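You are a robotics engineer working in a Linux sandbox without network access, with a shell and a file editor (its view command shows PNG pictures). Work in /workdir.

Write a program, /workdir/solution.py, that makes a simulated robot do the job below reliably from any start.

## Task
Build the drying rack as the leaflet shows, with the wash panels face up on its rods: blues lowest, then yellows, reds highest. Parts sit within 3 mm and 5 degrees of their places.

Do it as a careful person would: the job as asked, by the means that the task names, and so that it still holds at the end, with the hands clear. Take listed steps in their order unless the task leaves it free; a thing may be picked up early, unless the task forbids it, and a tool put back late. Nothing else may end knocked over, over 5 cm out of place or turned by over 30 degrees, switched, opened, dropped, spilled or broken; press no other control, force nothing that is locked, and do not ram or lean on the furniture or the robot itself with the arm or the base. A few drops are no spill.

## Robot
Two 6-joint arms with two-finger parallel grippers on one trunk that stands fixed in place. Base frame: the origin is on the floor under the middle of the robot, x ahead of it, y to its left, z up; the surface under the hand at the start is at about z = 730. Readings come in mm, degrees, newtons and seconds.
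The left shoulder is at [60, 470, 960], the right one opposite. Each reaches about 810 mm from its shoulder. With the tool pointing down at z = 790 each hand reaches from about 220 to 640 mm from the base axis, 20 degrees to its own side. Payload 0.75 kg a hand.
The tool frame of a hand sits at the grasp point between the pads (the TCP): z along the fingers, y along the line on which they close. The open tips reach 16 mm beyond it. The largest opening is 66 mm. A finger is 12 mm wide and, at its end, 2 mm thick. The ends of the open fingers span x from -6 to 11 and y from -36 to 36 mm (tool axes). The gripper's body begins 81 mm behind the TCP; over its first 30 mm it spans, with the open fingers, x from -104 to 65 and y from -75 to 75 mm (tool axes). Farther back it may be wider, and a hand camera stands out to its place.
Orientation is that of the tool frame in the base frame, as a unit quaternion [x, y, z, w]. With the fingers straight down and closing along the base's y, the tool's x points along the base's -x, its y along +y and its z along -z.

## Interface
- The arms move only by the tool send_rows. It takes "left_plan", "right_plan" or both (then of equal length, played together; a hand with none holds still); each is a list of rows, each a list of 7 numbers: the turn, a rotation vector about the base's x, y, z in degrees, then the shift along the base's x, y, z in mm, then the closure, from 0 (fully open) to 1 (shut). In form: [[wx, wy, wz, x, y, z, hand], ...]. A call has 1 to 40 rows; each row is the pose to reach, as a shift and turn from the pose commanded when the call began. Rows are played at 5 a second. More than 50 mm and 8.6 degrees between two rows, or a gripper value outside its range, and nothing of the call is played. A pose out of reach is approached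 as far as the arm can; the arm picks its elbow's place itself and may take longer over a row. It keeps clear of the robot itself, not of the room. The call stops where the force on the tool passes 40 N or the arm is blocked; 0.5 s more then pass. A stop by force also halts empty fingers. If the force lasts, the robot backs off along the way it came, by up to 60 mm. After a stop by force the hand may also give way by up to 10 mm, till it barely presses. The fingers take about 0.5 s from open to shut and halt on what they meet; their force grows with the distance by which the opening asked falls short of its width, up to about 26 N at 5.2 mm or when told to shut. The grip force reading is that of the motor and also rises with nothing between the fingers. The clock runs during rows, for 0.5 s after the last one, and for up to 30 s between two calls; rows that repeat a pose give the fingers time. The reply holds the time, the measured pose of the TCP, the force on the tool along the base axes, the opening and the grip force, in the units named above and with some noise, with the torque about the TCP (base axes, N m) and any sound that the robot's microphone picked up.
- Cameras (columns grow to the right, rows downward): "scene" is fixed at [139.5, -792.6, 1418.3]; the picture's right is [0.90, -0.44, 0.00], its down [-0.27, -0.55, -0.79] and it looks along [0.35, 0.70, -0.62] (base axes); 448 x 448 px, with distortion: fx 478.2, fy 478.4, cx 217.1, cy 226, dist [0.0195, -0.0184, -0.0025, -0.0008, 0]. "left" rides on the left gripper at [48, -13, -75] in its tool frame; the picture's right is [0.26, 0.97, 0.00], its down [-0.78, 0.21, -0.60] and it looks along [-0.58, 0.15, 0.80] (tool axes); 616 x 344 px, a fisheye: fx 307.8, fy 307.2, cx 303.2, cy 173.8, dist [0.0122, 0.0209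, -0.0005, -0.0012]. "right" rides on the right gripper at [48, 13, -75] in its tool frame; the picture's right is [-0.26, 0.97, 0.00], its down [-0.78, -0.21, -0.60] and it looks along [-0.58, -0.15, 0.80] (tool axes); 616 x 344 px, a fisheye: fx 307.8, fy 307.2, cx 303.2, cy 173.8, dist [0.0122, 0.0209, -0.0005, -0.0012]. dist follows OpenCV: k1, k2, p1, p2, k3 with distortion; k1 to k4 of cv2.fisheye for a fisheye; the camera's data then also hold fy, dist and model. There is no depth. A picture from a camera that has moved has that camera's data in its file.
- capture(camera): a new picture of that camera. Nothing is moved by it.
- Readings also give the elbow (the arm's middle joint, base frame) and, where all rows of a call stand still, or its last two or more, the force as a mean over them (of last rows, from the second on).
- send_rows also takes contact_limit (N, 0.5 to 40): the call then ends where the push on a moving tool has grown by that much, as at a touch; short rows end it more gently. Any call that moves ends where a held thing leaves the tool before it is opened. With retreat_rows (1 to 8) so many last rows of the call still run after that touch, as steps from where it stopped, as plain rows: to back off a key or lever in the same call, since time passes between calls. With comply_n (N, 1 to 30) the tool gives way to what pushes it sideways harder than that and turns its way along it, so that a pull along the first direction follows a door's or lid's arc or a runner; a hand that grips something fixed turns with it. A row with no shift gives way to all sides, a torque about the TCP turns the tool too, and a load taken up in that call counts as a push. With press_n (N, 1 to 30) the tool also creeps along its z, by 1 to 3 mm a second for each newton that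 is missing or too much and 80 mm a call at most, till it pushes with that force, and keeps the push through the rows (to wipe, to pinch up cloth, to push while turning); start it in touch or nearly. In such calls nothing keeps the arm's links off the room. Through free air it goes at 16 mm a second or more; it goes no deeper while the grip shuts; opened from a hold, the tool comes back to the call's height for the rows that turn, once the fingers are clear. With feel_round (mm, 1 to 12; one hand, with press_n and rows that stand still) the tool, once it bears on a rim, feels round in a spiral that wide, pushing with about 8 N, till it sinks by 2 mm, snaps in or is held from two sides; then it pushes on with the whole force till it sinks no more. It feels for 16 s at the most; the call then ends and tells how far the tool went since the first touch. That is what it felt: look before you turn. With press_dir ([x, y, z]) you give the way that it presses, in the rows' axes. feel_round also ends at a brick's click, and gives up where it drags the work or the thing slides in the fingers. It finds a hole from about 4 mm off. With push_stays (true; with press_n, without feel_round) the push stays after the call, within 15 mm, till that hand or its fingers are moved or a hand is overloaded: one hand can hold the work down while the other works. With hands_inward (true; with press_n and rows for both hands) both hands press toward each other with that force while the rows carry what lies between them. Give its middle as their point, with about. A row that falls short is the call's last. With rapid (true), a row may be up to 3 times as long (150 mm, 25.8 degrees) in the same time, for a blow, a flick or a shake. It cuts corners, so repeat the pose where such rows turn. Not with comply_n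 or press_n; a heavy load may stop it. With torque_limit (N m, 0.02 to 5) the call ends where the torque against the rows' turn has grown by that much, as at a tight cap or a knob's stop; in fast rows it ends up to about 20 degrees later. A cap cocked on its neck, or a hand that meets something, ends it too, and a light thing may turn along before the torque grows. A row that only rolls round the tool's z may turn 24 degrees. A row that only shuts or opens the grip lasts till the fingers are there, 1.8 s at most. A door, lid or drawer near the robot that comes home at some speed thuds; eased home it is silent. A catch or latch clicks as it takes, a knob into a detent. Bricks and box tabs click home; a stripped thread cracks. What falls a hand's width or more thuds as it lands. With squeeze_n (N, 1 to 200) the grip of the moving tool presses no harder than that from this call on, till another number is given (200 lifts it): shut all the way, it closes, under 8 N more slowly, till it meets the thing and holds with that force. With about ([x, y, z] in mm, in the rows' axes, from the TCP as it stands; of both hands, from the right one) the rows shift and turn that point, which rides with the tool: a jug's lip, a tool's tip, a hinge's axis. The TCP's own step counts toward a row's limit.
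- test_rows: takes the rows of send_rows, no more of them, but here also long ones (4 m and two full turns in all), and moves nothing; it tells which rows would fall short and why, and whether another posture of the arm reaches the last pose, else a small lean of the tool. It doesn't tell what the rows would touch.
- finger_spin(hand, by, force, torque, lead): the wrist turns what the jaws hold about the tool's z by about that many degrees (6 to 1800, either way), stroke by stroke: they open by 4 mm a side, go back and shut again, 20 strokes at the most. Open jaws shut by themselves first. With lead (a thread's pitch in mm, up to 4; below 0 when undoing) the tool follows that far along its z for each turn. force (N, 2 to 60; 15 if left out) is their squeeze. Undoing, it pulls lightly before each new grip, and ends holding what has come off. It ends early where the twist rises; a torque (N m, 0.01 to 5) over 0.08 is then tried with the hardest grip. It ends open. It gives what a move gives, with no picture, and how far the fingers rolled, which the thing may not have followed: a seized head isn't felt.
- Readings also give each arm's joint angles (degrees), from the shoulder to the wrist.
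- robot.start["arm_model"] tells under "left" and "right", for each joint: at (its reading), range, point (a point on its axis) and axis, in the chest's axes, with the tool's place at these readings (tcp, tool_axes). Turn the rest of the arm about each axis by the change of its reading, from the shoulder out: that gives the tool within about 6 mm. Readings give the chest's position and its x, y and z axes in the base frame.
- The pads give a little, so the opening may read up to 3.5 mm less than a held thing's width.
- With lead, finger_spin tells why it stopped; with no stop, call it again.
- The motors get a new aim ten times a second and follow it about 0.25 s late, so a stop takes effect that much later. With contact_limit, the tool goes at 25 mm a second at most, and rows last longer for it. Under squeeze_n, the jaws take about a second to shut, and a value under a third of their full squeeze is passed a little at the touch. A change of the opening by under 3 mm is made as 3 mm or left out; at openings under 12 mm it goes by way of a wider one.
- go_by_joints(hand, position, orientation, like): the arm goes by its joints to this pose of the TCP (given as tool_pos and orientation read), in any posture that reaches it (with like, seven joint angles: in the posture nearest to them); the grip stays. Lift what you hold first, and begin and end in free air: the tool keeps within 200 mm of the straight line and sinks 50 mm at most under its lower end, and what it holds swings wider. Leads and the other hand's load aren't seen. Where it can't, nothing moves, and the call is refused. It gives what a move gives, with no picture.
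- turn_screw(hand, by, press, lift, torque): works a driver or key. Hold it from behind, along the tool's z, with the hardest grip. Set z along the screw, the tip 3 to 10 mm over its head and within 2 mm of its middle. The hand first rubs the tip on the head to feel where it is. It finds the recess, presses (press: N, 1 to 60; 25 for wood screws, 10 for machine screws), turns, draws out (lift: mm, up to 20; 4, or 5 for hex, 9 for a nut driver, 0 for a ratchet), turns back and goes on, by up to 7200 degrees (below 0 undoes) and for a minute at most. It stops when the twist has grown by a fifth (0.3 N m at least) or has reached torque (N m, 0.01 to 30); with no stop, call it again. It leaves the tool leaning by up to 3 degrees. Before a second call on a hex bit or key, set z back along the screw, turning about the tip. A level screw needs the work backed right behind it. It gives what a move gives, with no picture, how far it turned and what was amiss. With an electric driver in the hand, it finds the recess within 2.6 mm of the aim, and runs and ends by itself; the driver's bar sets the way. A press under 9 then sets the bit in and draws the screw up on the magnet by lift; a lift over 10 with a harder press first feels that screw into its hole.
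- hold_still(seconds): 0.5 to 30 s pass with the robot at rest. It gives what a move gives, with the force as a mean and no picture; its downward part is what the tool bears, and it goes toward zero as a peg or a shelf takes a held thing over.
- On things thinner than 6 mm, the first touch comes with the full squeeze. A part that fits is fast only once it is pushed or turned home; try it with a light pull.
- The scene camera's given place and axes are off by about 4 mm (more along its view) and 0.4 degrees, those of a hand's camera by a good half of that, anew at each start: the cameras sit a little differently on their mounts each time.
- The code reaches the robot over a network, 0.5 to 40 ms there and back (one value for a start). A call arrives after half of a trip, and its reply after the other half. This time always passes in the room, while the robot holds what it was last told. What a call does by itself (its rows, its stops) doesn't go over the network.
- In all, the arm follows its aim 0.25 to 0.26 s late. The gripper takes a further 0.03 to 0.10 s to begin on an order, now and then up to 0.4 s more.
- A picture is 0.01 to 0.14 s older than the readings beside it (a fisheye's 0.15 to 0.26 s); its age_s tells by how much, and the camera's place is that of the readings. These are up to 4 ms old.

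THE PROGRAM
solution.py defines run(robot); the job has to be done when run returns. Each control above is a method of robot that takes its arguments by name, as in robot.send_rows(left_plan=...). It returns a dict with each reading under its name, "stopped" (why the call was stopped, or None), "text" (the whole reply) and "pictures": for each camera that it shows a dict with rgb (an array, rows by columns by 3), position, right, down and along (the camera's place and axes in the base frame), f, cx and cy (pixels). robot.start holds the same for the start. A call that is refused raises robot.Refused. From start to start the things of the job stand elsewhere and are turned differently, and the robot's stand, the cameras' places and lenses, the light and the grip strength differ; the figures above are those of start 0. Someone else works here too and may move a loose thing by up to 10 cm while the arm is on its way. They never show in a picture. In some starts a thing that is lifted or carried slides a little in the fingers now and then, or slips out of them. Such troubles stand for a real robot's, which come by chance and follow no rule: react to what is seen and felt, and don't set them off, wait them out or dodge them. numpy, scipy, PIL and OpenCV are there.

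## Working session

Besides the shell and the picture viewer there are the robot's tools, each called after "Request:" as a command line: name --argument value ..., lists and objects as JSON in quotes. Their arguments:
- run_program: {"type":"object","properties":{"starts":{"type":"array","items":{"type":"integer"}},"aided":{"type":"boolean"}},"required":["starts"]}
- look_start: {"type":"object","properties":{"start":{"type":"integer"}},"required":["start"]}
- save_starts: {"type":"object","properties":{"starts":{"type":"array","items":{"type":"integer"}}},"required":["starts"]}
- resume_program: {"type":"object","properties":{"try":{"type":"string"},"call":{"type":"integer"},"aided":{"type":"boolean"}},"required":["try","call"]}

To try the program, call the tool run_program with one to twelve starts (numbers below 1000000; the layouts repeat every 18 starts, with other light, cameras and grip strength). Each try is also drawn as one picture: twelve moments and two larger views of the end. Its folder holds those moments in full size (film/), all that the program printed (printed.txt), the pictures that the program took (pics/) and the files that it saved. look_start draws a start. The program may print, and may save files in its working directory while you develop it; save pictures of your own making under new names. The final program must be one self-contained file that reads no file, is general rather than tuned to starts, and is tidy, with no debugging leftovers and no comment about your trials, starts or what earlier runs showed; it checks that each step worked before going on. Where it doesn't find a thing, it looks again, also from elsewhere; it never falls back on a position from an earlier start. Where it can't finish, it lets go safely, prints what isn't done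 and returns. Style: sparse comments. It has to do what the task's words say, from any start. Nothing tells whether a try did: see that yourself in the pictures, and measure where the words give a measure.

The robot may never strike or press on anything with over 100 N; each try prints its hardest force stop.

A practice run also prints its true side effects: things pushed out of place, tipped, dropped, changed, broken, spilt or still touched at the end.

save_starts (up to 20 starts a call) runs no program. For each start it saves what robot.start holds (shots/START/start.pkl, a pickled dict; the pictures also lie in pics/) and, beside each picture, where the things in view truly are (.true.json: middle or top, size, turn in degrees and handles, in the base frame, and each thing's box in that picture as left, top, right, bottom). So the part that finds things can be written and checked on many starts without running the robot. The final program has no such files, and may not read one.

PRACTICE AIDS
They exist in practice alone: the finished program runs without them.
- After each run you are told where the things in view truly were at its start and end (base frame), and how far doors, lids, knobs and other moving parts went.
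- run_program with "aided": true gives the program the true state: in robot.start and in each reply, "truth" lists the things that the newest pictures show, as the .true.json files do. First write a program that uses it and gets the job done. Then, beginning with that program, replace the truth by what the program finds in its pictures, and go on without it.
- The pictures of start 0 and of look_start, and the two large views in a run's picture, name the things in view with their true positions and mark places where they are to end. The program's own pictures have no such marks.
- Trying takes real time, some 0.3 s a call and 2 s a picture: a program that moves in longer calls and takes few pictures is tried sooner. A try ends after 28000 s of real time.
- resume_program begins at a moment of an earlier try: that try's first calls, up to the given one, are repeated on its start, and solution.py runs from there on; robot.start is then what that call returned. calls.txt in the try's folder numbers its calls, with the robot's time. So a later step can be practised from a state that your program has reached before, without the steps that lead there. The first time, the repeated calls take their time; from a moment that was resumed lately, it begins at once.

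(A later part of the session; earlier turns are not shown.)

Request:
run_program --starts '[55,56,57,58,59,60,62,63,64,65,66,67]'

```text
start 55: the program ran to its end; ended at 2288 s after 922 calls; force stops 0; side effects: none; picture: runs/024_start55/film.png
truly, at the start (base frame, mm): notched side middle [625.0, 120.0, 765.0], turned -90.0 degrees; rack rod middle [399.0, 240.0, 754.0], turned -90.0 degrees; ultramarine wash panel middle [464.0, -330.0, 753.0], turned -90.0 degrees; notched side middle [625.0, 168.0, 765.0], turned -90.0 degrees; rack rod middle [439.0, 240.0, 754.0], turned -90.0 degrees; phthalo blue wash panel middle [616.0, -245.0, 753.0], turned -90.0 degrees; notched side middle [613.0, 224.0, 765.0], turned 95.0 degrees; rack rod middle [479.0, 240.0, 754.0], turned -90.0 degrees; gamboge wash panel middle [464.0, -415.0, 753.0], turned -90.0 degrees; notched side middle [625.0, 264.0, 765.0], turned -90.0 degrees; rack rod middle [519.0, 240.0, 754.0], turned -90.0 degrees; lemon yellow wash panel middle [616.0, -330.0, 753.0], turned -90.0 degrees; notched side middle [625.0, 312.0, 765.0], turned -90.0 degrees; rack rod middle [400.0, -45.0, 754.0], turned -90.0 degrees; scarlet wash panel middle [616.0, -415.0, 753.0], turned -90.0 degrees; notched side middle [621.0, 429.0, 738.0], turned 21.0 degrees
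truly, at the end (base frame, mm): notched side middle [606.0, 45.0, 783.0], turned -90.0 degrees; rack rod middle [577.0, -44.0, 862.0], turned -90.0 degrees; ultramarine wash panel middle [605.0, -9.0, 797.0], turned -89.0 degrees; notched side middle [606.0, 45.0, 819.0], turned -90.0 degrees; rack rod middle [632.0, -44.0, 862.0], turned -90.0 degrees; phthalo blue wash panel middle [605.0, -80.0, 797.0], turned -89.0 degrees; notched side middle [605.0, -135.0, 819.0], turned -90.0 degrees; rack rod middle [577.0, -45.0, 826.0], turned -90.0 degrees; gamboge wash panel middle [604.0, -10.0, 833.0], turned -90.0 degrees; notched side middle [605.0, 45.0, 855.0], turned -90.0 degrees; rack rod middle [633.0, -44.0, 826.0], turned -90.0 degrees; lemon yellow wash panel middle [604.0, -81.0, 833.0], turned -90.0 degrees; notched side middle [605.0, -135.0, 783.0], turned -90.0 degrees; rack rod middle [577.0, -44.0, 790.0], turned -90.0 degrees; scarlet wash panel middle [604.0, -11.0, 869.0], turned -90.0 degrees; notched side middle [605.0, -135.0, 855.0], turned -90.0 degrees

start 56: the program ran to its end; ended at 2067 s after 841 calls; force stops 0; side effects: none; picture: runs/024_start56/film.png
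truly, at the start (base frame, mm): notched side middle [570.0, 208.0, 765.0], turned -105.0 degrees; rack rod middle [349.0, 340.0, 754.0], turned -90.0 degrees; ultramarine wash panel middle [414.0, -230.0, 753.0], turned -90.0 degrees; notched side middle [575.0, 268.0, 765.0], turned -90.0 degrees; rack rod middle [389.0, 340.0, 754.0], turned -90.0 degrees; phthalo blue wash panel middle [566.0, -145.0, 753.0], turned -90.0 degrees; notched side middle [575.0, 316.0, 765.0], turned -90.0 degrees; rack rod middle [429.0, 340.0, 754.0], turned -90.0 degrees; gamboge wash panel middle [414.0, -315.0, 753.0], turned -90.0 degrees; notched side middle [575.0, 364.0, 765.0], turned -90.0 degrees; rack rod middle [469.0, 340.0, 754.0], turned -90.0 degrees; lemon yellow wash panel middle [566.0, -230.0, 753.0], turned -90.0 degrees; notched side middle [608.0, 472.0, 765.0], turned -69.0 degrees; rack rod middle [350.0, 55.0, 754.0], turned -90.0 degrees; scarlet wash panel middle [566.0, -315.0, 753.0], turned -90.0 degrees; notched side middle [431.0, 511.0, 738.0], turned -178.0 degrees
truly, at the end (base frame, mm): notched side middle [555.0, 145.0, 783.0], turned -90.0 degrees; rack rod middle [583.0, 54.0, 862.0], turned 90.0 degrees; ultramarine wash panel middle [555.0, 89.0, 797.0], turned -90.0 degrees; notched side middle [554.0, -35.0, 783.0], turned 90.0 degrees; rack rod middle [527.0, 56.0, 862.0], turned -90.0 degrees; phthalo blue wash panel middle [555.0, 19.0, 797.0], turned -90.0 degrees; notched side middle [555.0, -35.0, 819.0], turned 90.0 degrees; rack rod middle [527.0, 56.0, 826.0], turned -90.0 degrees; gamboge wash panel middle [556.0, 91.0, 833.0], turned -90.0 degrees; notched side middle [555.0, 145.0, 855.0], turned -90.0 degrees; rack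 rod middle [583.0, 55.0, 826.0], turned -90.0 degrees; lemon yellow wash panel middle [554.0, 18.0, 833.0], turned -90.0 degrees; notched side middle [555.0, 145.0, 819.0], turned -90.0 degrees; rack rod middle [528.0, 55.0, 790.0], turned -90.0 degrees; scarlet wash panel middle [554.0, 90.0, 869.0], turned -90.0 degrees; notched side middle [555.0, -35.0, 855.0], turned -90.0 degrees

start 57: the program ran to its end; ended at 1990 s after 809 calls; force stops 0; side effects: none; picture: runs/024_start57/film.png
truly, at the start (base frame, mm): notched side middle [625.0, 120.0, 765.0], turned -90.0 degrees; rack rod middle [400.0, 240.0, 754.0], turned -90.0 degrees; ultramarine wash panel middle [464.0, -330.0, 753.0], turned -90.0 degrees; notched side middle [625.0, 168.0, 765.0], turned -90.0 degrees; rack rod middle [440.0, 240.0, 754.0], turned -90.0 degrees; phthalo blue wash panel middle [616.0, -245.0, 753.0], turned -90.0 degrees; notched side middle [625.0, 216.0, 765.0], turned -90.0 degrees; rack rod middle [480.0, 240.0, 754.0], turned -90.0 degrees; gamboge wash panel middle [464.0, -415.0, 753.0], turned -90.0 degrees; notched side middle [625.0, 264.0, 765.0], turned -90.0 degrees; rack rod middle [520.0, 240.0, 754.0], turned -90.0 degrees; lemon yellow wash panel middle [616.0, -330.0, 753.0], turned -90.0 degrees; notched side middle [625.0, 312.0, 765.0], turned -90.0 degrees; rack rod middle [400.0, -45.0, 754.0], turned -90.0 degrees; scarlet wash panel middle [616.0, -415.0, 753.0], turned -90.0 degrees; notched side middle [625.0, 360.0, 765.0], turned -90.0 degrees
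truly, at the end (base frame, mm): notched side middle [605.0, 45.0, 783.0], turned -90.0 degrees; rack rod middle [577.0, -44.0, 862.0], turned 90.0 degrees; ultramarine wash panel middle [605.0, -9.0, 797.0], turned -89.0 degrees; notched side middle [605.0, 45.0, 819.0], turned -90.0 degrees; rack rod middle [633.0, -44.0, 862.0], turned -90.0 degrees; phthalo blue wash panel middle [604.0, -82.0, 797.0], turned -90.0 degrees; notched side middle [606.0, -135.0, 819.0], turned 90.0 degrees; rack rod middle [577.0, -44.0, 826.0], turned -90.0 degrees; gamboge wash panel middle [604.0, -9.0, 833.0], turned -90.0 degrees; notched side middle [605.0, 45.0, 855.0], turned -90.0 degrees; rack rod middle [633.0, -44.0, 826.0], turned -90.0 degrees; lemon yellow wash panel middle [605.0, -81.0, 833.0], turned -90.0 degrees; notched side middle [606.0, -135.0, 855.0], turned 90.0 degrees; rack rod middle [577.0, -47.0, 790.0], turned -90.0 degrees; scarlet wash panel middle [604.0, -9.0, 869.0], turned -90.0 degrees; notched side middle [606.0, -135.0, 783.0], turned -90.0 degrees

start 58: the program ran to its end; ended at 2421 s after 978 calls; force stops 0; side effects: none; picture: runs/024_start58/film.png
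truly, at the start (base frame, mm): notched side middle [625.0, 120.0, 765.0], turned -90.0 degrees; rack rod middle [400.0, 240.0, 754.0], turned -90.0 degrees; ultramarine wash panel middle [464.0, -330.0, 753.0], turned -90.0 degrees; notched side middle [625.0, 168.0, 765.0], turned -90.0 degrees; rack rod middle [440.0, 240.0, 754.0], turned -90.0 degrees; phthalo blue wash panel middle [616.0, -245.0, 753.0], turned -90.0 degrees; notched side middle [625.0, 216.0, 765.0], turned -90.0 degrees; rack rod middle [480.0, 240.0, 754.0], turned -90.0 degrees; gamboge wash panel middle [464.0, -415.0, 753.0], turned -90.0 degrees; notched side middle [625.0, 264.0, 765.0], turned -90.0 degrees; rack rod middle [520.0, 240.0, 754.0], turned -90.0 degrees; lemon yellow wash panel middle [616.0, -330.0, 753.0], turned -90.0 degrees; notched side middle [625.0, 312.0, 765.0], turned -90.0 degrees; rack rod middle [400.0, -45.0, 754.0], turned -90.0 degrees; scarlet wash panel middle [616.0, -415.0, 753.0], turned -90.0 degrees; notched side middle [625.0, 360.0, 765.0], turned -90.0 degrees
truly, at the end (base frame, mm): notched side middle [605.0, 45.0, 783.0], turned -90.0 degrees; rack rod middle [576.0, -46.0, 862.0], turned 90.0 degrees; ultramarine wash panel middle [603.0, -8.0, 797.0], turned -90.0 degrees; notched side middle [604.0, -135.0, 783.0], turned 90.0 degrees; rack rod middle [576.0, -46.0, 826.0], turned 90.0 degrees; phthalo blue wash panel middle [603.0, -80.0, 797.0], turned -90.0 degrees; notched side middle [605.0, 46.0, 819.0], turned -90.0 degrees; rack rod middle [632.0, -44.0, 862.0], turned -90.0 degrees; gamboge wash panel middle [604.0, -9.0, 833.0], turned -90.0 degrees; notched side middle [604.0, 46.0, 855.0], turned -90.0 degrees; rack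 rod middle [576.0, -45.0, 790.0], turned -90.0 degrees; lemon yellow wash panel middle [603.0, -81.0, 833.0], turned -90.0 degrees; notched side middle [604.0, -135.0, 855.0], turned 90.0 degrees; rack rod middle [633.0, -46.0, 790.0], turned -90.0 degrees; scarlet wash panel middle [605.0, -9.0, 869.0], turned -90.0 degrees; notched side middle [604.0, -135.0, 819.0], turned -90.0 degrees

start 59: the program ran to its end; ended at 6098 s after 2248 calls; force stops 0; side effects: none; picture: runs/024_start59/film.png
truly, at the start (base frame, mm): notched side middle [525.0, 120.0, 765.0], turned -90.0 degrees; rack rod middle [300.0, 240.0, 754.0], turned -90.0 degrees; ultramarine wash panel middle [364.0, -330.0, 753.0], turned -90.0 degrees; notched side middle [525.0, 168.0, 765.0], turned -90.0 degrees; rack rod middle [340.0, 240.0, 754.0], turned -90.0 degrees; phthalo blue wash panel middle [516.0, -245.0, 753.0], turned -90.0 degrees; notched side middle [525.0, 216.0, 765.0], turned -90.0 degrees; rack rod middle [380.0, 240.0, 754.0], turned -90.0 degrees; gamboge wash panel middle [364.0, -415.0, 753.0], turned -90.0 degrees; notched side middle [525.0, 264.0, 765.0], turned -90.0 degrees; rack rod middle [420.0, 240.0, 754.0], turned -90.0 degrees; lemon yellow wash panel middle [516.0, -330.0, 753.0], turned -90.0 degrees; notched side middle [525.0, 312.0, 765.0], turned -90.0 degrees; rack rod middle [300.0, -45.0, 754.0], turned -90.0 degrees; scarlet wash panel middle [516.0, -415.0, 753.0], turned -90.0 degrees; notched side middle [378.0, 384.0, 765.0], turned 99.0 degrees
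truly, at the end (base frame, mm): notched side middle [505.0, 45.0, 783.0], turned -90.0 degrees; rack rod middle [532.0, -44.0, 826.0], turned 90.0 degrees; ultramarine wash panel middle [514.0, -8.0, 797.0], turned -85.0 degrees; notched side middle [505.0, -135.0, 783.0], turned 90.0 degrees; rack rod middle [477.0, -44.0, 862.0], turned -90.0 degrees; phthalo blue wash panel middle [510.0, -89.0, 797.0], turned -101.0 degrees; notched side middle [505.0, 45.0, 819.0], turned -90.0 degrees; rack rod middle [532.0, -44.0, 862.0], turned -90.0 degrees; gamboge wash panel middle [505.0, -10.0, 833.0], turned -90.0 degrees; notched side middle [504.0, -135.0, 855.0], turned 90.0 degrees; rack rod middle [476.0, -45.0, 826.0], turned -90.0 degrees; lemon yellow wash panel middle [503.0, -80.0, 833.0], turned -90.0 degrees; notched side middle [505.0, 45.0, 855.0], turned -90.0 degrees; rack rod middle [478.0, -43.0, 790.0], turned -90.0 degrees; scarlet wash panel middle [432.0, -40.0, 781.0], turned -90.0 degrees; notched side middle [504.0, -135.0, 819.0], turned -90.0 degrees
Stopped: a panel was not found. Not in place: the left scarlet panel, 124 mm up; the right rose panel, 124 mm up; the left cap, 126 mm up; the right cap, 126 mm up

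start 60: the program ran to its end; ended at 2028 s after 835 calls; force stops 0; side effects: none; picture: runs/024_start60/film.png
truly, at the start (base frame, mm): notched side middle [575.0, 170.0, 765.0], turned -90.0 degrees; rack rod middle [349.0, 290.0, 754.0], turned -90.0 degrees; ultramarine wash panel middle [414.0, -280.0, 753.0], turned -90.0 degrees; notched side middle [575.0, 218.0, 765.0], turned -90.0 degrees; rack rod middle [389.0, 290.0, 754.0], turned -90.0 degrees; phthalo blue wash panel middle [566.0, -195.0, 753.0], turned -90.0 degrees; notched side middle [575.0, 266.0, 765.0], turned -90.0 degrees; rack rod middle [429.0, 290.0, 754.0], turned -90.0 degrees; gamboge wash panel middle [414.0, -365.0, 753.0], turned -90.0 degrees; notched side middle [575.0, 314.0, 765.0], turned -90.0 degrees; rack rod middle [469.0, 290.0, 754.0], turned -90.0 degrees; lemon yellow wash panel middle [566.0, -280.0, 753.0], turned -90.0 degrees; notched side middle [575.0, 362.0, 765.0], turned -90.0 degrees; rack rod middle [350.0, 5.0, 754.0], turned -90.0 degrees; scarlet wash panel middle [566.0, -365.0, 753.0], turned -90.0 degrees; notched side middle [575.0, 410.0, 765.0], turned -90.0 degrees
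truly, at the end (base frame, mm): notched side middle [555.0, 96.0, 783.0], turned -90.0 degrees; rack rod middle [582.0, 5.0, 862.0], turned 90.0 degrees; ultramarine wash panel middle [555.0, 41.0, 797.0], turned -90.0 degrees; notched side middle [555.0, -85.0, 783.0], turned 90.0 degrees; rack rod middle [526.0, 5.0, 862.0], turned -90.0 degrees; phthalo blue wash panel middle [554.0, -31.0, 797.0], turned -90.0 degrees; notched side middle [555.0, 95.0, 819.0], turned -90.0 degrees; rack rod middle [527.0, 5.0, 826.0], turned -90.0 degrees; gamboge wash panel middle [556.0, 41.0, 833.0], turned -91.0 degrees; notched side middle [555.0, 95.0, 855.0], turned -90.0 degrees; rack rod middle [583.0, 6.0, 826.0], turned -90.0 degrees; lemon yellow wash panel middle [554.0, -31.0, 833.0], turned -90.0 degrees; notched side middle [555.0, -85.0, 855.0], turned 90.0 degrees; rack rod middle [527.0, 6.0, 790.0], turned -90.0 degrees; scarlet wash panel middle [555.0, 41.0, 869.0], turned -91.0 degrees; notched side middle [555.0, -85.0, 819.0], turned 90.0 degrees

start 62: the program ran to its end; ended at 1630 s after 685 calls; force stops 0; side effects: none; picture: runs/024_start62/film.png
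truly, at the start (base frame, mm): notched side middle [575.0, 170.0, 765.0], turned -90.0 degrees; rack rod middle [350.0, 290.0, 754.0], turned -90.0 degrees; ultramarine wash panel middle [414.0, -280.0, 753.0], turned -90.0 degrees; notched side middle [575.0, 218.0, 765.0], turned -90.0 degrees; rack rod middle [390.0, 290.0, 754.0], turned -90.0 degrees; phthalo blue wash panel middle [566.0, -195.0, 753.0], turned -90.0 degrees; notched side middle [575.0, 266.0, 765.0], turned -90.0 degrees; rack rod middle [430.0, 290.0, 754.0], turned -90.0 degrees; gamboge wash panel middle [414.0, -365.0, 753.0], turned -90.0 degrees; notched side middle [611.0, 334.0, 765.0], turned 81.0 degrees; rack rod middle [470.0, 290.0, 754.0], turned -90.0 degrees; lemon yellow wash panel middle [566.0, -280.0, 753.0], turned -90.0 degrees; notched side middle [572.0, 470.0, 738.0], turned -86.0 degrees; rack rod middle [350.0, 5.0, 754.0], turned -90.0 degrees; scarlet wash panel middle [566.0, -365.0, 753.0], turned -90.0 degrees; notched side middle [575.0, 410.0, 765.0], turned -90.0 degrees
truly, at the end (base frame, mm): notched side middle [556.0, 95.0, 783.0], turned -90.0 degrees; rack rod middle [583.0, 4.0, 826.0], turned 90.0 degrees; ultramarine wash panel middle [554.0, 40.0, 797.0], turned -89.0 degrees; notched side middle [555.0, -85.0, 783.0], turned 90.0 degrees; rack rod middle [583.0, 6.0, 862.0], turned 90.0 degrees; phthalo blue wash panel middle [555.0, -30.0, 797.0], turned -89.0 degrees; notched side middle [556.0, 95.0, 819.0], turned -90.0 degrees; rack rod middle [527.0, 4.0, 862.0], turned -90.0 degrees; gamboge wash panel middle [555.0, 40.0, 833.0], turned -90.0 degrees; notched side middle [556.0, 95.0, 855.0], turned 90.0 degrees; rack rod middle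 [527.0, 4.0, 826.0], turned -90.0 degrees; lemon yellow wash panel middle [554.0, -31.0, 833.0], turned -90.0 degrees; notched side middle [555.0, -85.0, 855.0], turned -90.0 degrees; rack rod middle [527.0, 4.0, 790.0], turned -90.0 degrees; scarlet wash panel middle [555.0, 40.0, 869.0], turned -90.0 degrees; notched side middle [555.0, -85.0, 819.0], turned 90.0 degrees

start 63: the program ran to its end; ended at 1902 s after 821 calls; force stops 0; side effects: none; picture: runs/024_start63/film.png
truly, at the start (base frame, mm): notched side middle [475.0, 120.0, 765.0], turned -90.0 degrees; rack rod middle [249.0, 240.0, 754.0], turned -90.0 degrees; ultramarine wash panel middle [314.0, -330.0, 753.0], turned -90.0 degrees; notched side middle [475.0, 168.0, 765.0], turned -90.0 degrees; rack rod middle [289.0, 240.0, 754.0], turned -90.0 degrees; phthalo blue wash panel middle [466.0, -245.0, 753.0], turned -90.0 degrees; notched side middle [475.0, 216.0, 765.0], turned -90.0 degrees; rack rod middle [329.0, 240.0, 754.0], turned -90.0 degrees; gamboge wash panel middle [314.0, -415.0, 753.0], turned -90.0 degrees; notched side middle [475.0, 264.0, 765.0], turned -90.0 degrees; rack rod middle [369.0, 240.0, 754.0], turned -90.0 degrees; lemon yellow wash panel middle [466.0, -330.0, 753.0], turned -90.0 degrees; notched side middle [475.0, 312.0, 765.0], turned -90.0 degrees; rack rod middle [250.0, -45.0, 754.0], turned -90.0 degrees; scarlet wash panel middle [466.0, -415.0, 753.0], turned -90.0 degrees; notched side middle [468.0, 383.0, 765.0], turned 65.0 degrees
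truly, at the end (base frame, mm): notched side middle [455.0, 45.0, 783.0], turned -90.0 degrees; rack rod middle [427.0, -43.0, 862.0], turned -90.0 degrees; ultramarine wash panel middle [454.0, -9.0, 797.0], turned -90.0 degrees; notched side middle [456.0, -135.0, 783.0], turned 90.0 degrees; rack rod middle [483.0, -43.0, 862.0], turned 90.0 degrees; phthalo blue wash panel middle [455.0, -82.0, 797.0], turned -90.0 degrees; notched side middle [455.0, -135.0, 819.0], turned 90.0 degrees; rack rod middle [427.0, -45.0, 826.0], turned -90.0 degrees; gamboge wash panel middle [455.0, -8.0, 833.0], turned -90.0 degrees; notched side middle [455.0, -135.0, 855.0], turned 90.0 degrees; rack rod middle [482.0, -44.0, 826.0], turned -90.0 degrees; lemon yellow wash panel middle [455.0, -80.0, 833.0], turned -90.0 degrees; notched side middle [454.0, 45.0, 855.0], turned -90.0 degrees; rack rod middle [428.0, -45.0, 790.0], turned -90.0 degrees; scarlet wash panel middle [454.0, -8.0, 869.0], turned -90.0 degrees; notched side middle [455.0, 45.0, 819.0], turned 90.0 degrees

start 64: the program ran to its end; ended at 1662 s after 716 calls; force stops 0; side effects: none; picture: runs/024_start64/film.png
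truly, at the start (base frame, mm): notched side middle [475.0, 270.0, 765.0], turned -90.0 degrees; rack rod middle [250.0, 390.0, 754.0], turned -90.0 degrees; ultramarine wash panel middle [314.0, -180.0, 753.0], turned -90.0 degrees; notched side middle [475.0, 318.0, 765.0], turned -90.0 degrees; rack rod middle [290.0, 390.0, 754.0], turned -90.0 degrees; phthalo blue wash panel middle [466.0, -95.0, 753.0], turned -90.0 degrees; notched side middle [475.0, 366.0, 765.0], turned -90.0 degrees; rack rod middle [330.0, 390.0, 754.0], turned -90.0 degrees; gamboge wash panel middle [314.0, -265.0, 753.0], turned -90.0 degrees; notched side middle [475.0, 414.0, 765.0], turned -90.0 degrees; rack rod middle [370.0, 390.0, 754.0], turned -90.0 degrees; lemon yellow wash panel middle [466.0, -180.0, 753.0], turned -90.0 degrees; notched side middle [475.0, 462.0, 765.0], turned -90.0 degrees; rack rod middle [250.0, 105.0, 754.0], turned -90.0 degrees; scarlet wash panel middle [466.0, -265.0, 753.0], turned -90.0 degrees; notched side middle [475.0, 583.0, 738.0], turned -139.0 degrees
truly, at the end (base frame, mm): notched side middle [455.0, 195.0, 783.0], turned -90.0 degrees; rack rod middle [426.0, 105.0, 862.0], turned -90.0 degrees; ultramarine wash panel middle [454.0, 141.0, 797.0], turned -89.0 degrees; notched side middle [455.0, 15.0, 783.0], turned -90.0 degrees; rack rod middle [427.0, 105.0, 826.0], turned -90.0 degrees; phthalo blue wash panel middle [455.0, 69.0, 797.0], turned -90.0 degrees; notched side middle [454.0, 195.0, 819.0], turned -90.0 degrees; rack rod middle [427.0, 104.0, 790.0], turned -90.0 degrees; gamboge wash panel middle [455.0, 140.0, 833.0], turned -90.0 degrees; notched side middle [455.0, 15.0, 819.0], turned -90.0 degrees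; rack rod middle [483.0, 104.0, 826.0], turned -90.0 degrees; lemon yellow wash panel middle [456.0, 69.0, 833.0], turned -90.0 degrees; notched side middle [454.0, 195.0, 855.0], turned -90.0 degrees; rack rod middle [482.0, 105.0, 862.0], turned -90.0 degrees; scarlet wash panel middle [454.0, 141.0, 869.0], turned -90.0 degrees; notched side middle [455.0, 15.0, 855.0], turned -90.0 degrees

start 65: the program ran to its end; ended at 4031 s after 1779 calls; force stops 0; side effects: none; picture: runs/024_start65/film.png
truly, at the start (base frame, mm): notched side middle [525.0, 170.0, 765.0], turned -90.0 degrees; rack rod middle [300.0, 290.0, 754.0], turned -90.0 degrees; ultramarine wash panel middle [364.0, -280.0, 753.0], turned -90.0 degrees; notched side middle [525.0, 218.0, 765.0], turned -90.0 degrees; rack rod middle [340.0, 290.0, 754.0], turned -90.0 degrees; phthalo blue wash panel middle [516.0, -195.0, 753.0], turned -90.0 degrees; notched side middle [525.0, 266.0, 765.0], turned -90.0 degrees; rack rod middle [380.0, 290.0, 754.0], turned -90.0 degrees; gamboge wash panel middle [364.0, -365.0, 753.0], turned -90.0 degrees; notched side middle [525.0, 314.0, 765.0], turned -90.0 degrees; rack rod middle [420.0, 290.0, 754.0], turned -90.0 degrees; lemon yellow wash panel middle [516.0, -280.0, 753.0], turned -90.0 degrees; notched side middle [525.0, 362.0, 765.0], turned -90.0 degrees; rack rod middle [300.0, 5.0, 754.0], turned -90.0 degrees; scarlet wash panel middle [516.0, -365.0, 753.0], turned -90.0 degrees; notched side middle [527.0, 433.0, 765.0], turned -130.0 degrees
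truly, at the end (base frame, mm): notched side middle [502.0, 88.0, 783.0], turned -97.0 degrees; rack rod middle [459.0, -25.0, 851.0], turned -97.0 degrees; ultramarine wash panel middle [494.0, 34.0, 797.0], turned -97.0 degrees; notched side middle [479.0, -97.0, 783.0], turned 77.0 degrees; rack rod middle [515.0, -31.0, 852.0], turned -97.0 degrees; phthalo blue wash panel middle [497.0, -36.0, 797.0], turned -97.0 degrees; notched side middle [478.0, -107.0, 819.0], turned 87.0 degrees; rack rod middle [463.0, 8.0, 815.0], turned -98.0 degrees; gamboge wash panel middle [494.0, 37.0, 831.0], turned -99.0 degrees; notched side middle [478.0, -108.0, 855.0], turned 87.0 degrees; rack rod middle [518.0, -5.0, 826.0], turned -97.0 degrees; lemon yellow wash panel middle [400.0, -48.0, 777.0], turned -86.0 degrees; notched side middle [501.0, 87.0, 856.0], turned -97.0 degrees; scarlet wash panel middle [491.0, 8.0, 853.0], turned -98.0 degrees; notched side middle [502.0, 88.0, 819.0], turned -97.0 degrees; rack rod middle [519.0, -4.0, 790.0], turned -97.0 degrees
Stopped: the base was lost. Not in place: the right cap, 126 mm up

start 66: the program ran to its end; ended at 1866 s after 764 calls; force stops 0; side effects: none; picture: runs/024_start66/film.png
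truly, at the start (base frame, mm): notched side middle [575.0, 170.0, 765.0], turned -90.0 degrees; rack rod middle [350.0, 290.0, 754.0], turned -90.0 degrees; ultramarine wash panel middle [414.0, -280.0, 753.0], turned -90.0 degrees; notched side middle [610.0, 215.0, 765.0], turned 78.0 degrees; rack rod middle [390.0, 290.0, 754.0], turned -90.0 degrees; phthalo blue wash panel middle [566.0, -195.0, 753.0], turned -90.0 degrees; notched side middle [575.0, 266.0, 765.0], turned -90.0 degrees; rack rod middle [430.0, 290.0, 754.0], turned -90.0 degrees; gamboge wash panel middle [414.0, -365.0, 753.0], turned -90.0 degrees; notched side middle [425.0, 426.0, 765.0], turned 98.0 degrees; rack rod middle [470.0, 290.0, 754.0], turned -90.0 degrees; lemon yellow wash panel middle [566.0, -280.0, 753.0], turned -90.0 degrees; notched side middle [575.0, 362.0, 765.0], turned -90.0 degrees; rack rod middle [350.0, 5.0, 754.0], turned -90.0 degrees; scarlet wash panel middle [566.0, -365.0, 753.0], turned -90.0 degrees; notched side middle [576.0, 431.0, 765.0], turned 124.0 degrees
truly, at the end (base frame, mm): notched side middle [555.0, 95.0, 783.0], turned -90.0 degrees; rack rod middle [527.0, 7.0, 862.0], turned -90.0 degrees; ultramarine wash panel middle [555.0, 41.0, 797.0], turned -90.0 degrees; notched side middle [555.0, -85.0, 783.0], turned -90.0 degrees; rack rod middle [582.0, 7.0, 826.0], turned 90.0 degrees; phthalo blue wash panel middle [554.0, -30.0, 797.0], turned -90.0 degrees; notched side middle [555.0, 95.0, 819.0], turned -90.0 degrees; rack rod middle [583.0, 6.0, 862.0], turned 90.0 degrees; gamboge wash panel middle [554.0, 41.0, 833.0], turned -90.0 degrees; notched side middle [555.0, -85.0, 855.0], turned -90.0 degrees; rack rod middle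 [526.0, 4.0, 826.0], turned -90.0 degrees; lemon yellow wash panel middle [554.0, -31.0, 833.0], turned -90.0 degrees; notched side middle [555.0, -85.0, 819.0], turned 90.0 degrees; rack rod middle [526.0, 5.0, 790.0], turned -90.0 degrees; scarlet wash panel middle [554.0, 41.0, 869.0], turned -90.0 degrees; notched side middle [555.0, 95.0, 855.0], turned 90.0 degrees

start 67: the program ran to its end; ended at 1909 s after 783 calls; force stops 0; side effects: none; picture: runs/024_start67/film.png
truly, at the start (base frame, mm): notched side middle [525.0, 170.0, 765.0], turned -90.0 degrees; rack rod middle [300.0, 290.0, 754.0], turned -90.0 degrees; ultramarine wash panel middle [364.0, -280.0, 753.0], turned -90.0 degrees; notched side middle [525.0, 218.0, 765.0], turned -90.0 degrees; rack rod middle [340.0, 290.0, 754.0], turned -90.0 degrees; phthalo blue wash panel middle [516.0, -195.0, 753.0], turned -90.0 degrees; notched side middle [525.0, 266.0, 765.0], turned -90.0 degrees; rack rod middle [380.0, 290.0, 754.0], turned -90.0 degrees; gamboge wash panel middle [364.0, -365.0, 753.0], turned -90.0 degrees; notched side middle [505.0, 327.0, 765.0], turned 91.0 degrees; rack rod middle [420.0, 290.0, 754.0], turned -90.0 degrees; lemon yellow wash panel middle [516.0, -280.0, 753.0], turned -90.0 degrees; notched side middle [523.0, 475.0, 738.0], turned 179.0 degrees; rack rod middle [300.0, 5.0, 754.0], turned -90.0 degrees; scarlet wash panel middle [516.0, -365.0, 753.0], turned -90.0 degrees; notched side middle [525.0, 410.0, 765.0], turned -90.0 degrees
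truly, at the end (base frame, mm): notched side middle [505.0, 95.0, 783.0], turned -90.0 degrees; rack rod middle [477.0, 5.0, 862.0], turned -90.0 degrees; ultramarine wash panel middle [505.0, 41.0, 797.0], turned -90.0 degrees; notched side middle [505.0, -85.0, 783.0], turned 90.0 degrees; rack rod middle [533.0, 6.0, 862.0], turned -90.0 degrees; phthalo blue wash panel middle [505.0, -31.0, 797.0], turned -90.0 degrees; notched side middle [505.0, 95.0, 819.0], turned -90.0 degrees; rack rod middle [477.0, 5.0, 826.0], turned -90.0 degrees; gamboge wash panel middle [505.0, 40.0, 833.0], turned -90.0 degrees; notched side middle [505.0, 95.0, 855.0], turned 90.0 degrees; rack rod middle [533.0, 4.0, 826.0], turned -90.0 degrees; lemon yellow wash panel middle [505.0, -32.0, 833.0], turned -90.0 degrees; notched side middle [506.0, -85.0, 855.0], turned 90.0 degrees; rack rod middle [478.0, 5.0, 790.0], turned -90.0 degrees; scarlet wash panel middle [506.0, 40.0, 869.0], turned -90.0 degrees; notched side middle [505.0, -85.0, 819.0], turned 90.0 degrees
```

```bash
cd /workdir && export OMP_NUM_THREADS=1 && python sm.py 024 2>&1 | cut -c1-260 | head -80; cat lg.sh
```

```text
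start55 lS<1.1,0.1 rS<* rS>0.4,-0.6 fR>-0.0,-0.3 nR>0.0,1.0 lP>1.4,-0.1 rP>2.0,-0.5 rP>0.9,-0.2 push-2.8>-0.0 lS<1.8,0.1 rS<* rS>0.7,-0.4 fR<* fR>-0.0,1.3 nR<-0.0,-0.8 lP>* lP>0.3,-1.4 rP>0.3,-0.5 lS<1.8,0.3 rS<* rS>0.8,-0.4 fR<* fR>* fR>* fR>-0.1,1.0 nR<* nR>
start56 lS<0.4,-0.3 rS<* rS>0.3,0.4 fR<0.0,0.8 nR<-0.2,0.7 lP>* lP<0.9,-1.0 rP>0.8,0.2 lS<0.5,0.0 rS<* rS>0.5,-0.1 fR<-0.3,-2.0 push-2.0 amiss@380>-0.7 nR<-0.0,-0.2 lP>* lP<1.5,0.3 rP>0.3,0.2 amiss@515 lS<0.6,-0.0 rS<* rS>0.3,-0.7 fR<-0.2,-1.5 nR<-0.3,-0.2 lP>
start57 lS<0.6,-0.1 rS<* rS>0.5,-0.4 fR>-0.1,0.5 nR>0.2,0.3 lP>1.3,0.5 rP>0.3,-0.8 lS<1.2,0.2 rS<* rS>1.0,-0.6 fR<* fR>-0.1,2.5 push2.5>0.5 nR<-0.1,0.7 lP>* lP>0.2,0.3 rP>0.4,-0.2 lS<1.1,0.5 rS<* rS>1.2,-0.9x2 fR<* fR>-0.0,0.0 nR<-0.0,0.3 lP>* lP>0.0,-0.3 rP>-
start58 lS<1.2,0.1x3 rS<* rS<* rS<* rS>0.3,-0.1x3 DROP@221 search@224 fR>0.1,-0.2 nR<0.4,-2.0 push-2.0>1.5 lP>-0.5,0.9 rP>0.1,0.7 lS<1.6,0.5 rS<* amiss@441 rS>-0.2,-0.1 fR>-0.1,-0.2 nR<-0.0,-1.0 lP>* amiss@532 lP>2.5,0.4 lP>0.4,0.3 rP>-0.8,-0.5 lS<0.7,0.8x2 rS
start59 lS<0.7,-0.3 rS<* rS>0.4,-0.2 fR>0.1,-1.5 nR>-0.1,0.0 lP>-1.1,1.2 rP>-0.4,-0.2 lS<0.7,-0.2 rS<* rS>0.4,-0.2 DROP@315 search@318 fR<-0.1,-0.7 nR<-0.2,-0.7 lP>* lP>0.6,-1.1 rP>0.8,0.5 lS<0.6,0.1 rS<* rS>0.7,-0.2 DROP@528 search@531 fR<0.1,-0.5 nR<-0.0,0.3
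start60 lS<0.5,0.2 rS<* DROP@109 search@112 rS>0.4,-1.0 DROP@154 search@157 amiss@168 fR>-0.0,1.0 nR<0.1,-0.3 lP>* lP<0.2,-0.2 rP>-0.2,0.0 lS<0.2,0.3 rS<* DROP@354 search@357 rS>0.2,-0.7 fR<-0.7,-1.7 push-1.7>-1.7 push-1.7>1.0 nR<0.0,-1.0 lP>* lP<1.6,0.2 push2
start62 lS<0.4,0.0 rS<* rS>0.8,-0.8 fR>-0.1,-1.0 nR>0.1,-0.5 lP>0.1,-0.7 rP>1.1,0.3 lS<0.6,0.2 rS<* rS>0.0,-0.5 fR<-0.2,-0.5 nR<0.0,-1.5 lP>* lP>0.8,-0.7 rP>0.0,0.3 lS<1.0,0.4 rS<* rS>0.4,-0.4 fR<-0.3,1.5 nR<-0.3,-1.0 lP>0.9,-0.9 rP>-0.5,-0.5 lC<1.1,0.5 rC>0.2
start63 lS<0.1,-0.3 rS<* rS>0.5,0.1 fR>0.1,0.0 nR>-0.0,0.0 lP>-0.1,-0.3 rP>0.4,-0.5 lS<-0.1,-0.1 rS<* rS>1.0,-0.4 fR<-0.2,-2.0 push-2.0>0.5 nR<0.1,-0.7 lP>* lP>0.1,0.0 rP>0.6,0.2 lS<-0.3,-0.1 rS<* rS>0.3,-0.4 fR<-0.2,1.0 nR<0.0,0.3 lP>-0.7,-0.0 rP>0.9,-0.1 lC<
start64 lS<-0.1,-0.3 rS<0.2,-0.3 fR<0.1,-0.3 nR<-0.0,-0.5 lP>* lP<-0.4,-0.5 rP>0.3,-0.5 lS<-0.5,-0.2 rS<-0.2,-0.8 fR<-0.3,-3.8 push-3.8>-1.0 nR<-0.2,0.3 lP>* lP<0.6,-1.3 rP>1.4,-0.6 lS<-0.8,-0.4 rS<* rS<-0.8,-0.3 fR<-0.4,0.5 nR<-0.3,0.0 lP>* lP<0.1,-0.1 rP<-0.
start65 lS<0.1,-0.4 rS<* rS>0.8,-1.2x2 amiss@164 fR<0.0,1.0 nR<0.1,-0.2 lP>-0.3,-1.0 rP>0.0,-0.7 lS<1.0,-0.0 rS<* rS>0.8,-0.9 fR<-0.3,-1.5 nR<0.1,-1.2 lP>* lP>1.5,-1.2 rP>0.2,0.6 lS<0.4,-0.2 rS<* rS>1.0,-0.6 fR<0.0,-1.2 nR<-0.1,-0.8 lP>1.4,-0.6 rP>0.7,-0.0 DRO
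start66 lS<0.0,-0.3 rS<* rS>0.4,-0.8 fR>0.0,0.3 nR>-0.1,-0.2 lP>* lP<0.8,-0.1 rP>0.3,0.6 lS<0.4,-0.3 rS<* rS>-0.0,0.1 fR<-0.4,1.8 push1.8>1.0 nR<-0.2,-2.0 push-2.0>-0.7 lP>* lP>2.1,-0.4 lP<-0.1,-0.5 rP>-0.2,0.0 lS<0.1,0.0 rS<* rS>0.4,-0.6 fR<-0.3,1.2 nR<-0.2,1
start67 lS<0.3,-0.1 rS<* rS>1.1,-0.2 fR<0.1,1.5 nR<-0.1,-0.0 lP>0.6,0.9 push2.2>0.2 rP>0.7,0.6 lS<0.0,0.3 rS<* rS>0.9,-0.3 fR<0.1,-0.7 nR<-0.2,-0.5 lP>* lP>0.7,-1.0 rP>0.5,-0.5 lS<0.7,0.2 rS<* rS>1.1,-0.4 fR<-0.5,-1.7 push-1.7>1.0 nR<-0.2,0.2 lP>* lP>1.5,-1.3 
#!/bin/bash
# lg.sh run from to [pattern]
awk -v a=${2:-0} -v b=${3:-99999} '$1+0>=a && $1+0<=b' runs/$1/log.txt | grep -E "${4:-plan|put|placed|STOP|search|amiss|SOUND|False|None|gripped|cpu|Error}" | sed 's/  */ /g; s/\[ /[/g; s/ \]/]/g' | cut -c1-${W:-150}
```

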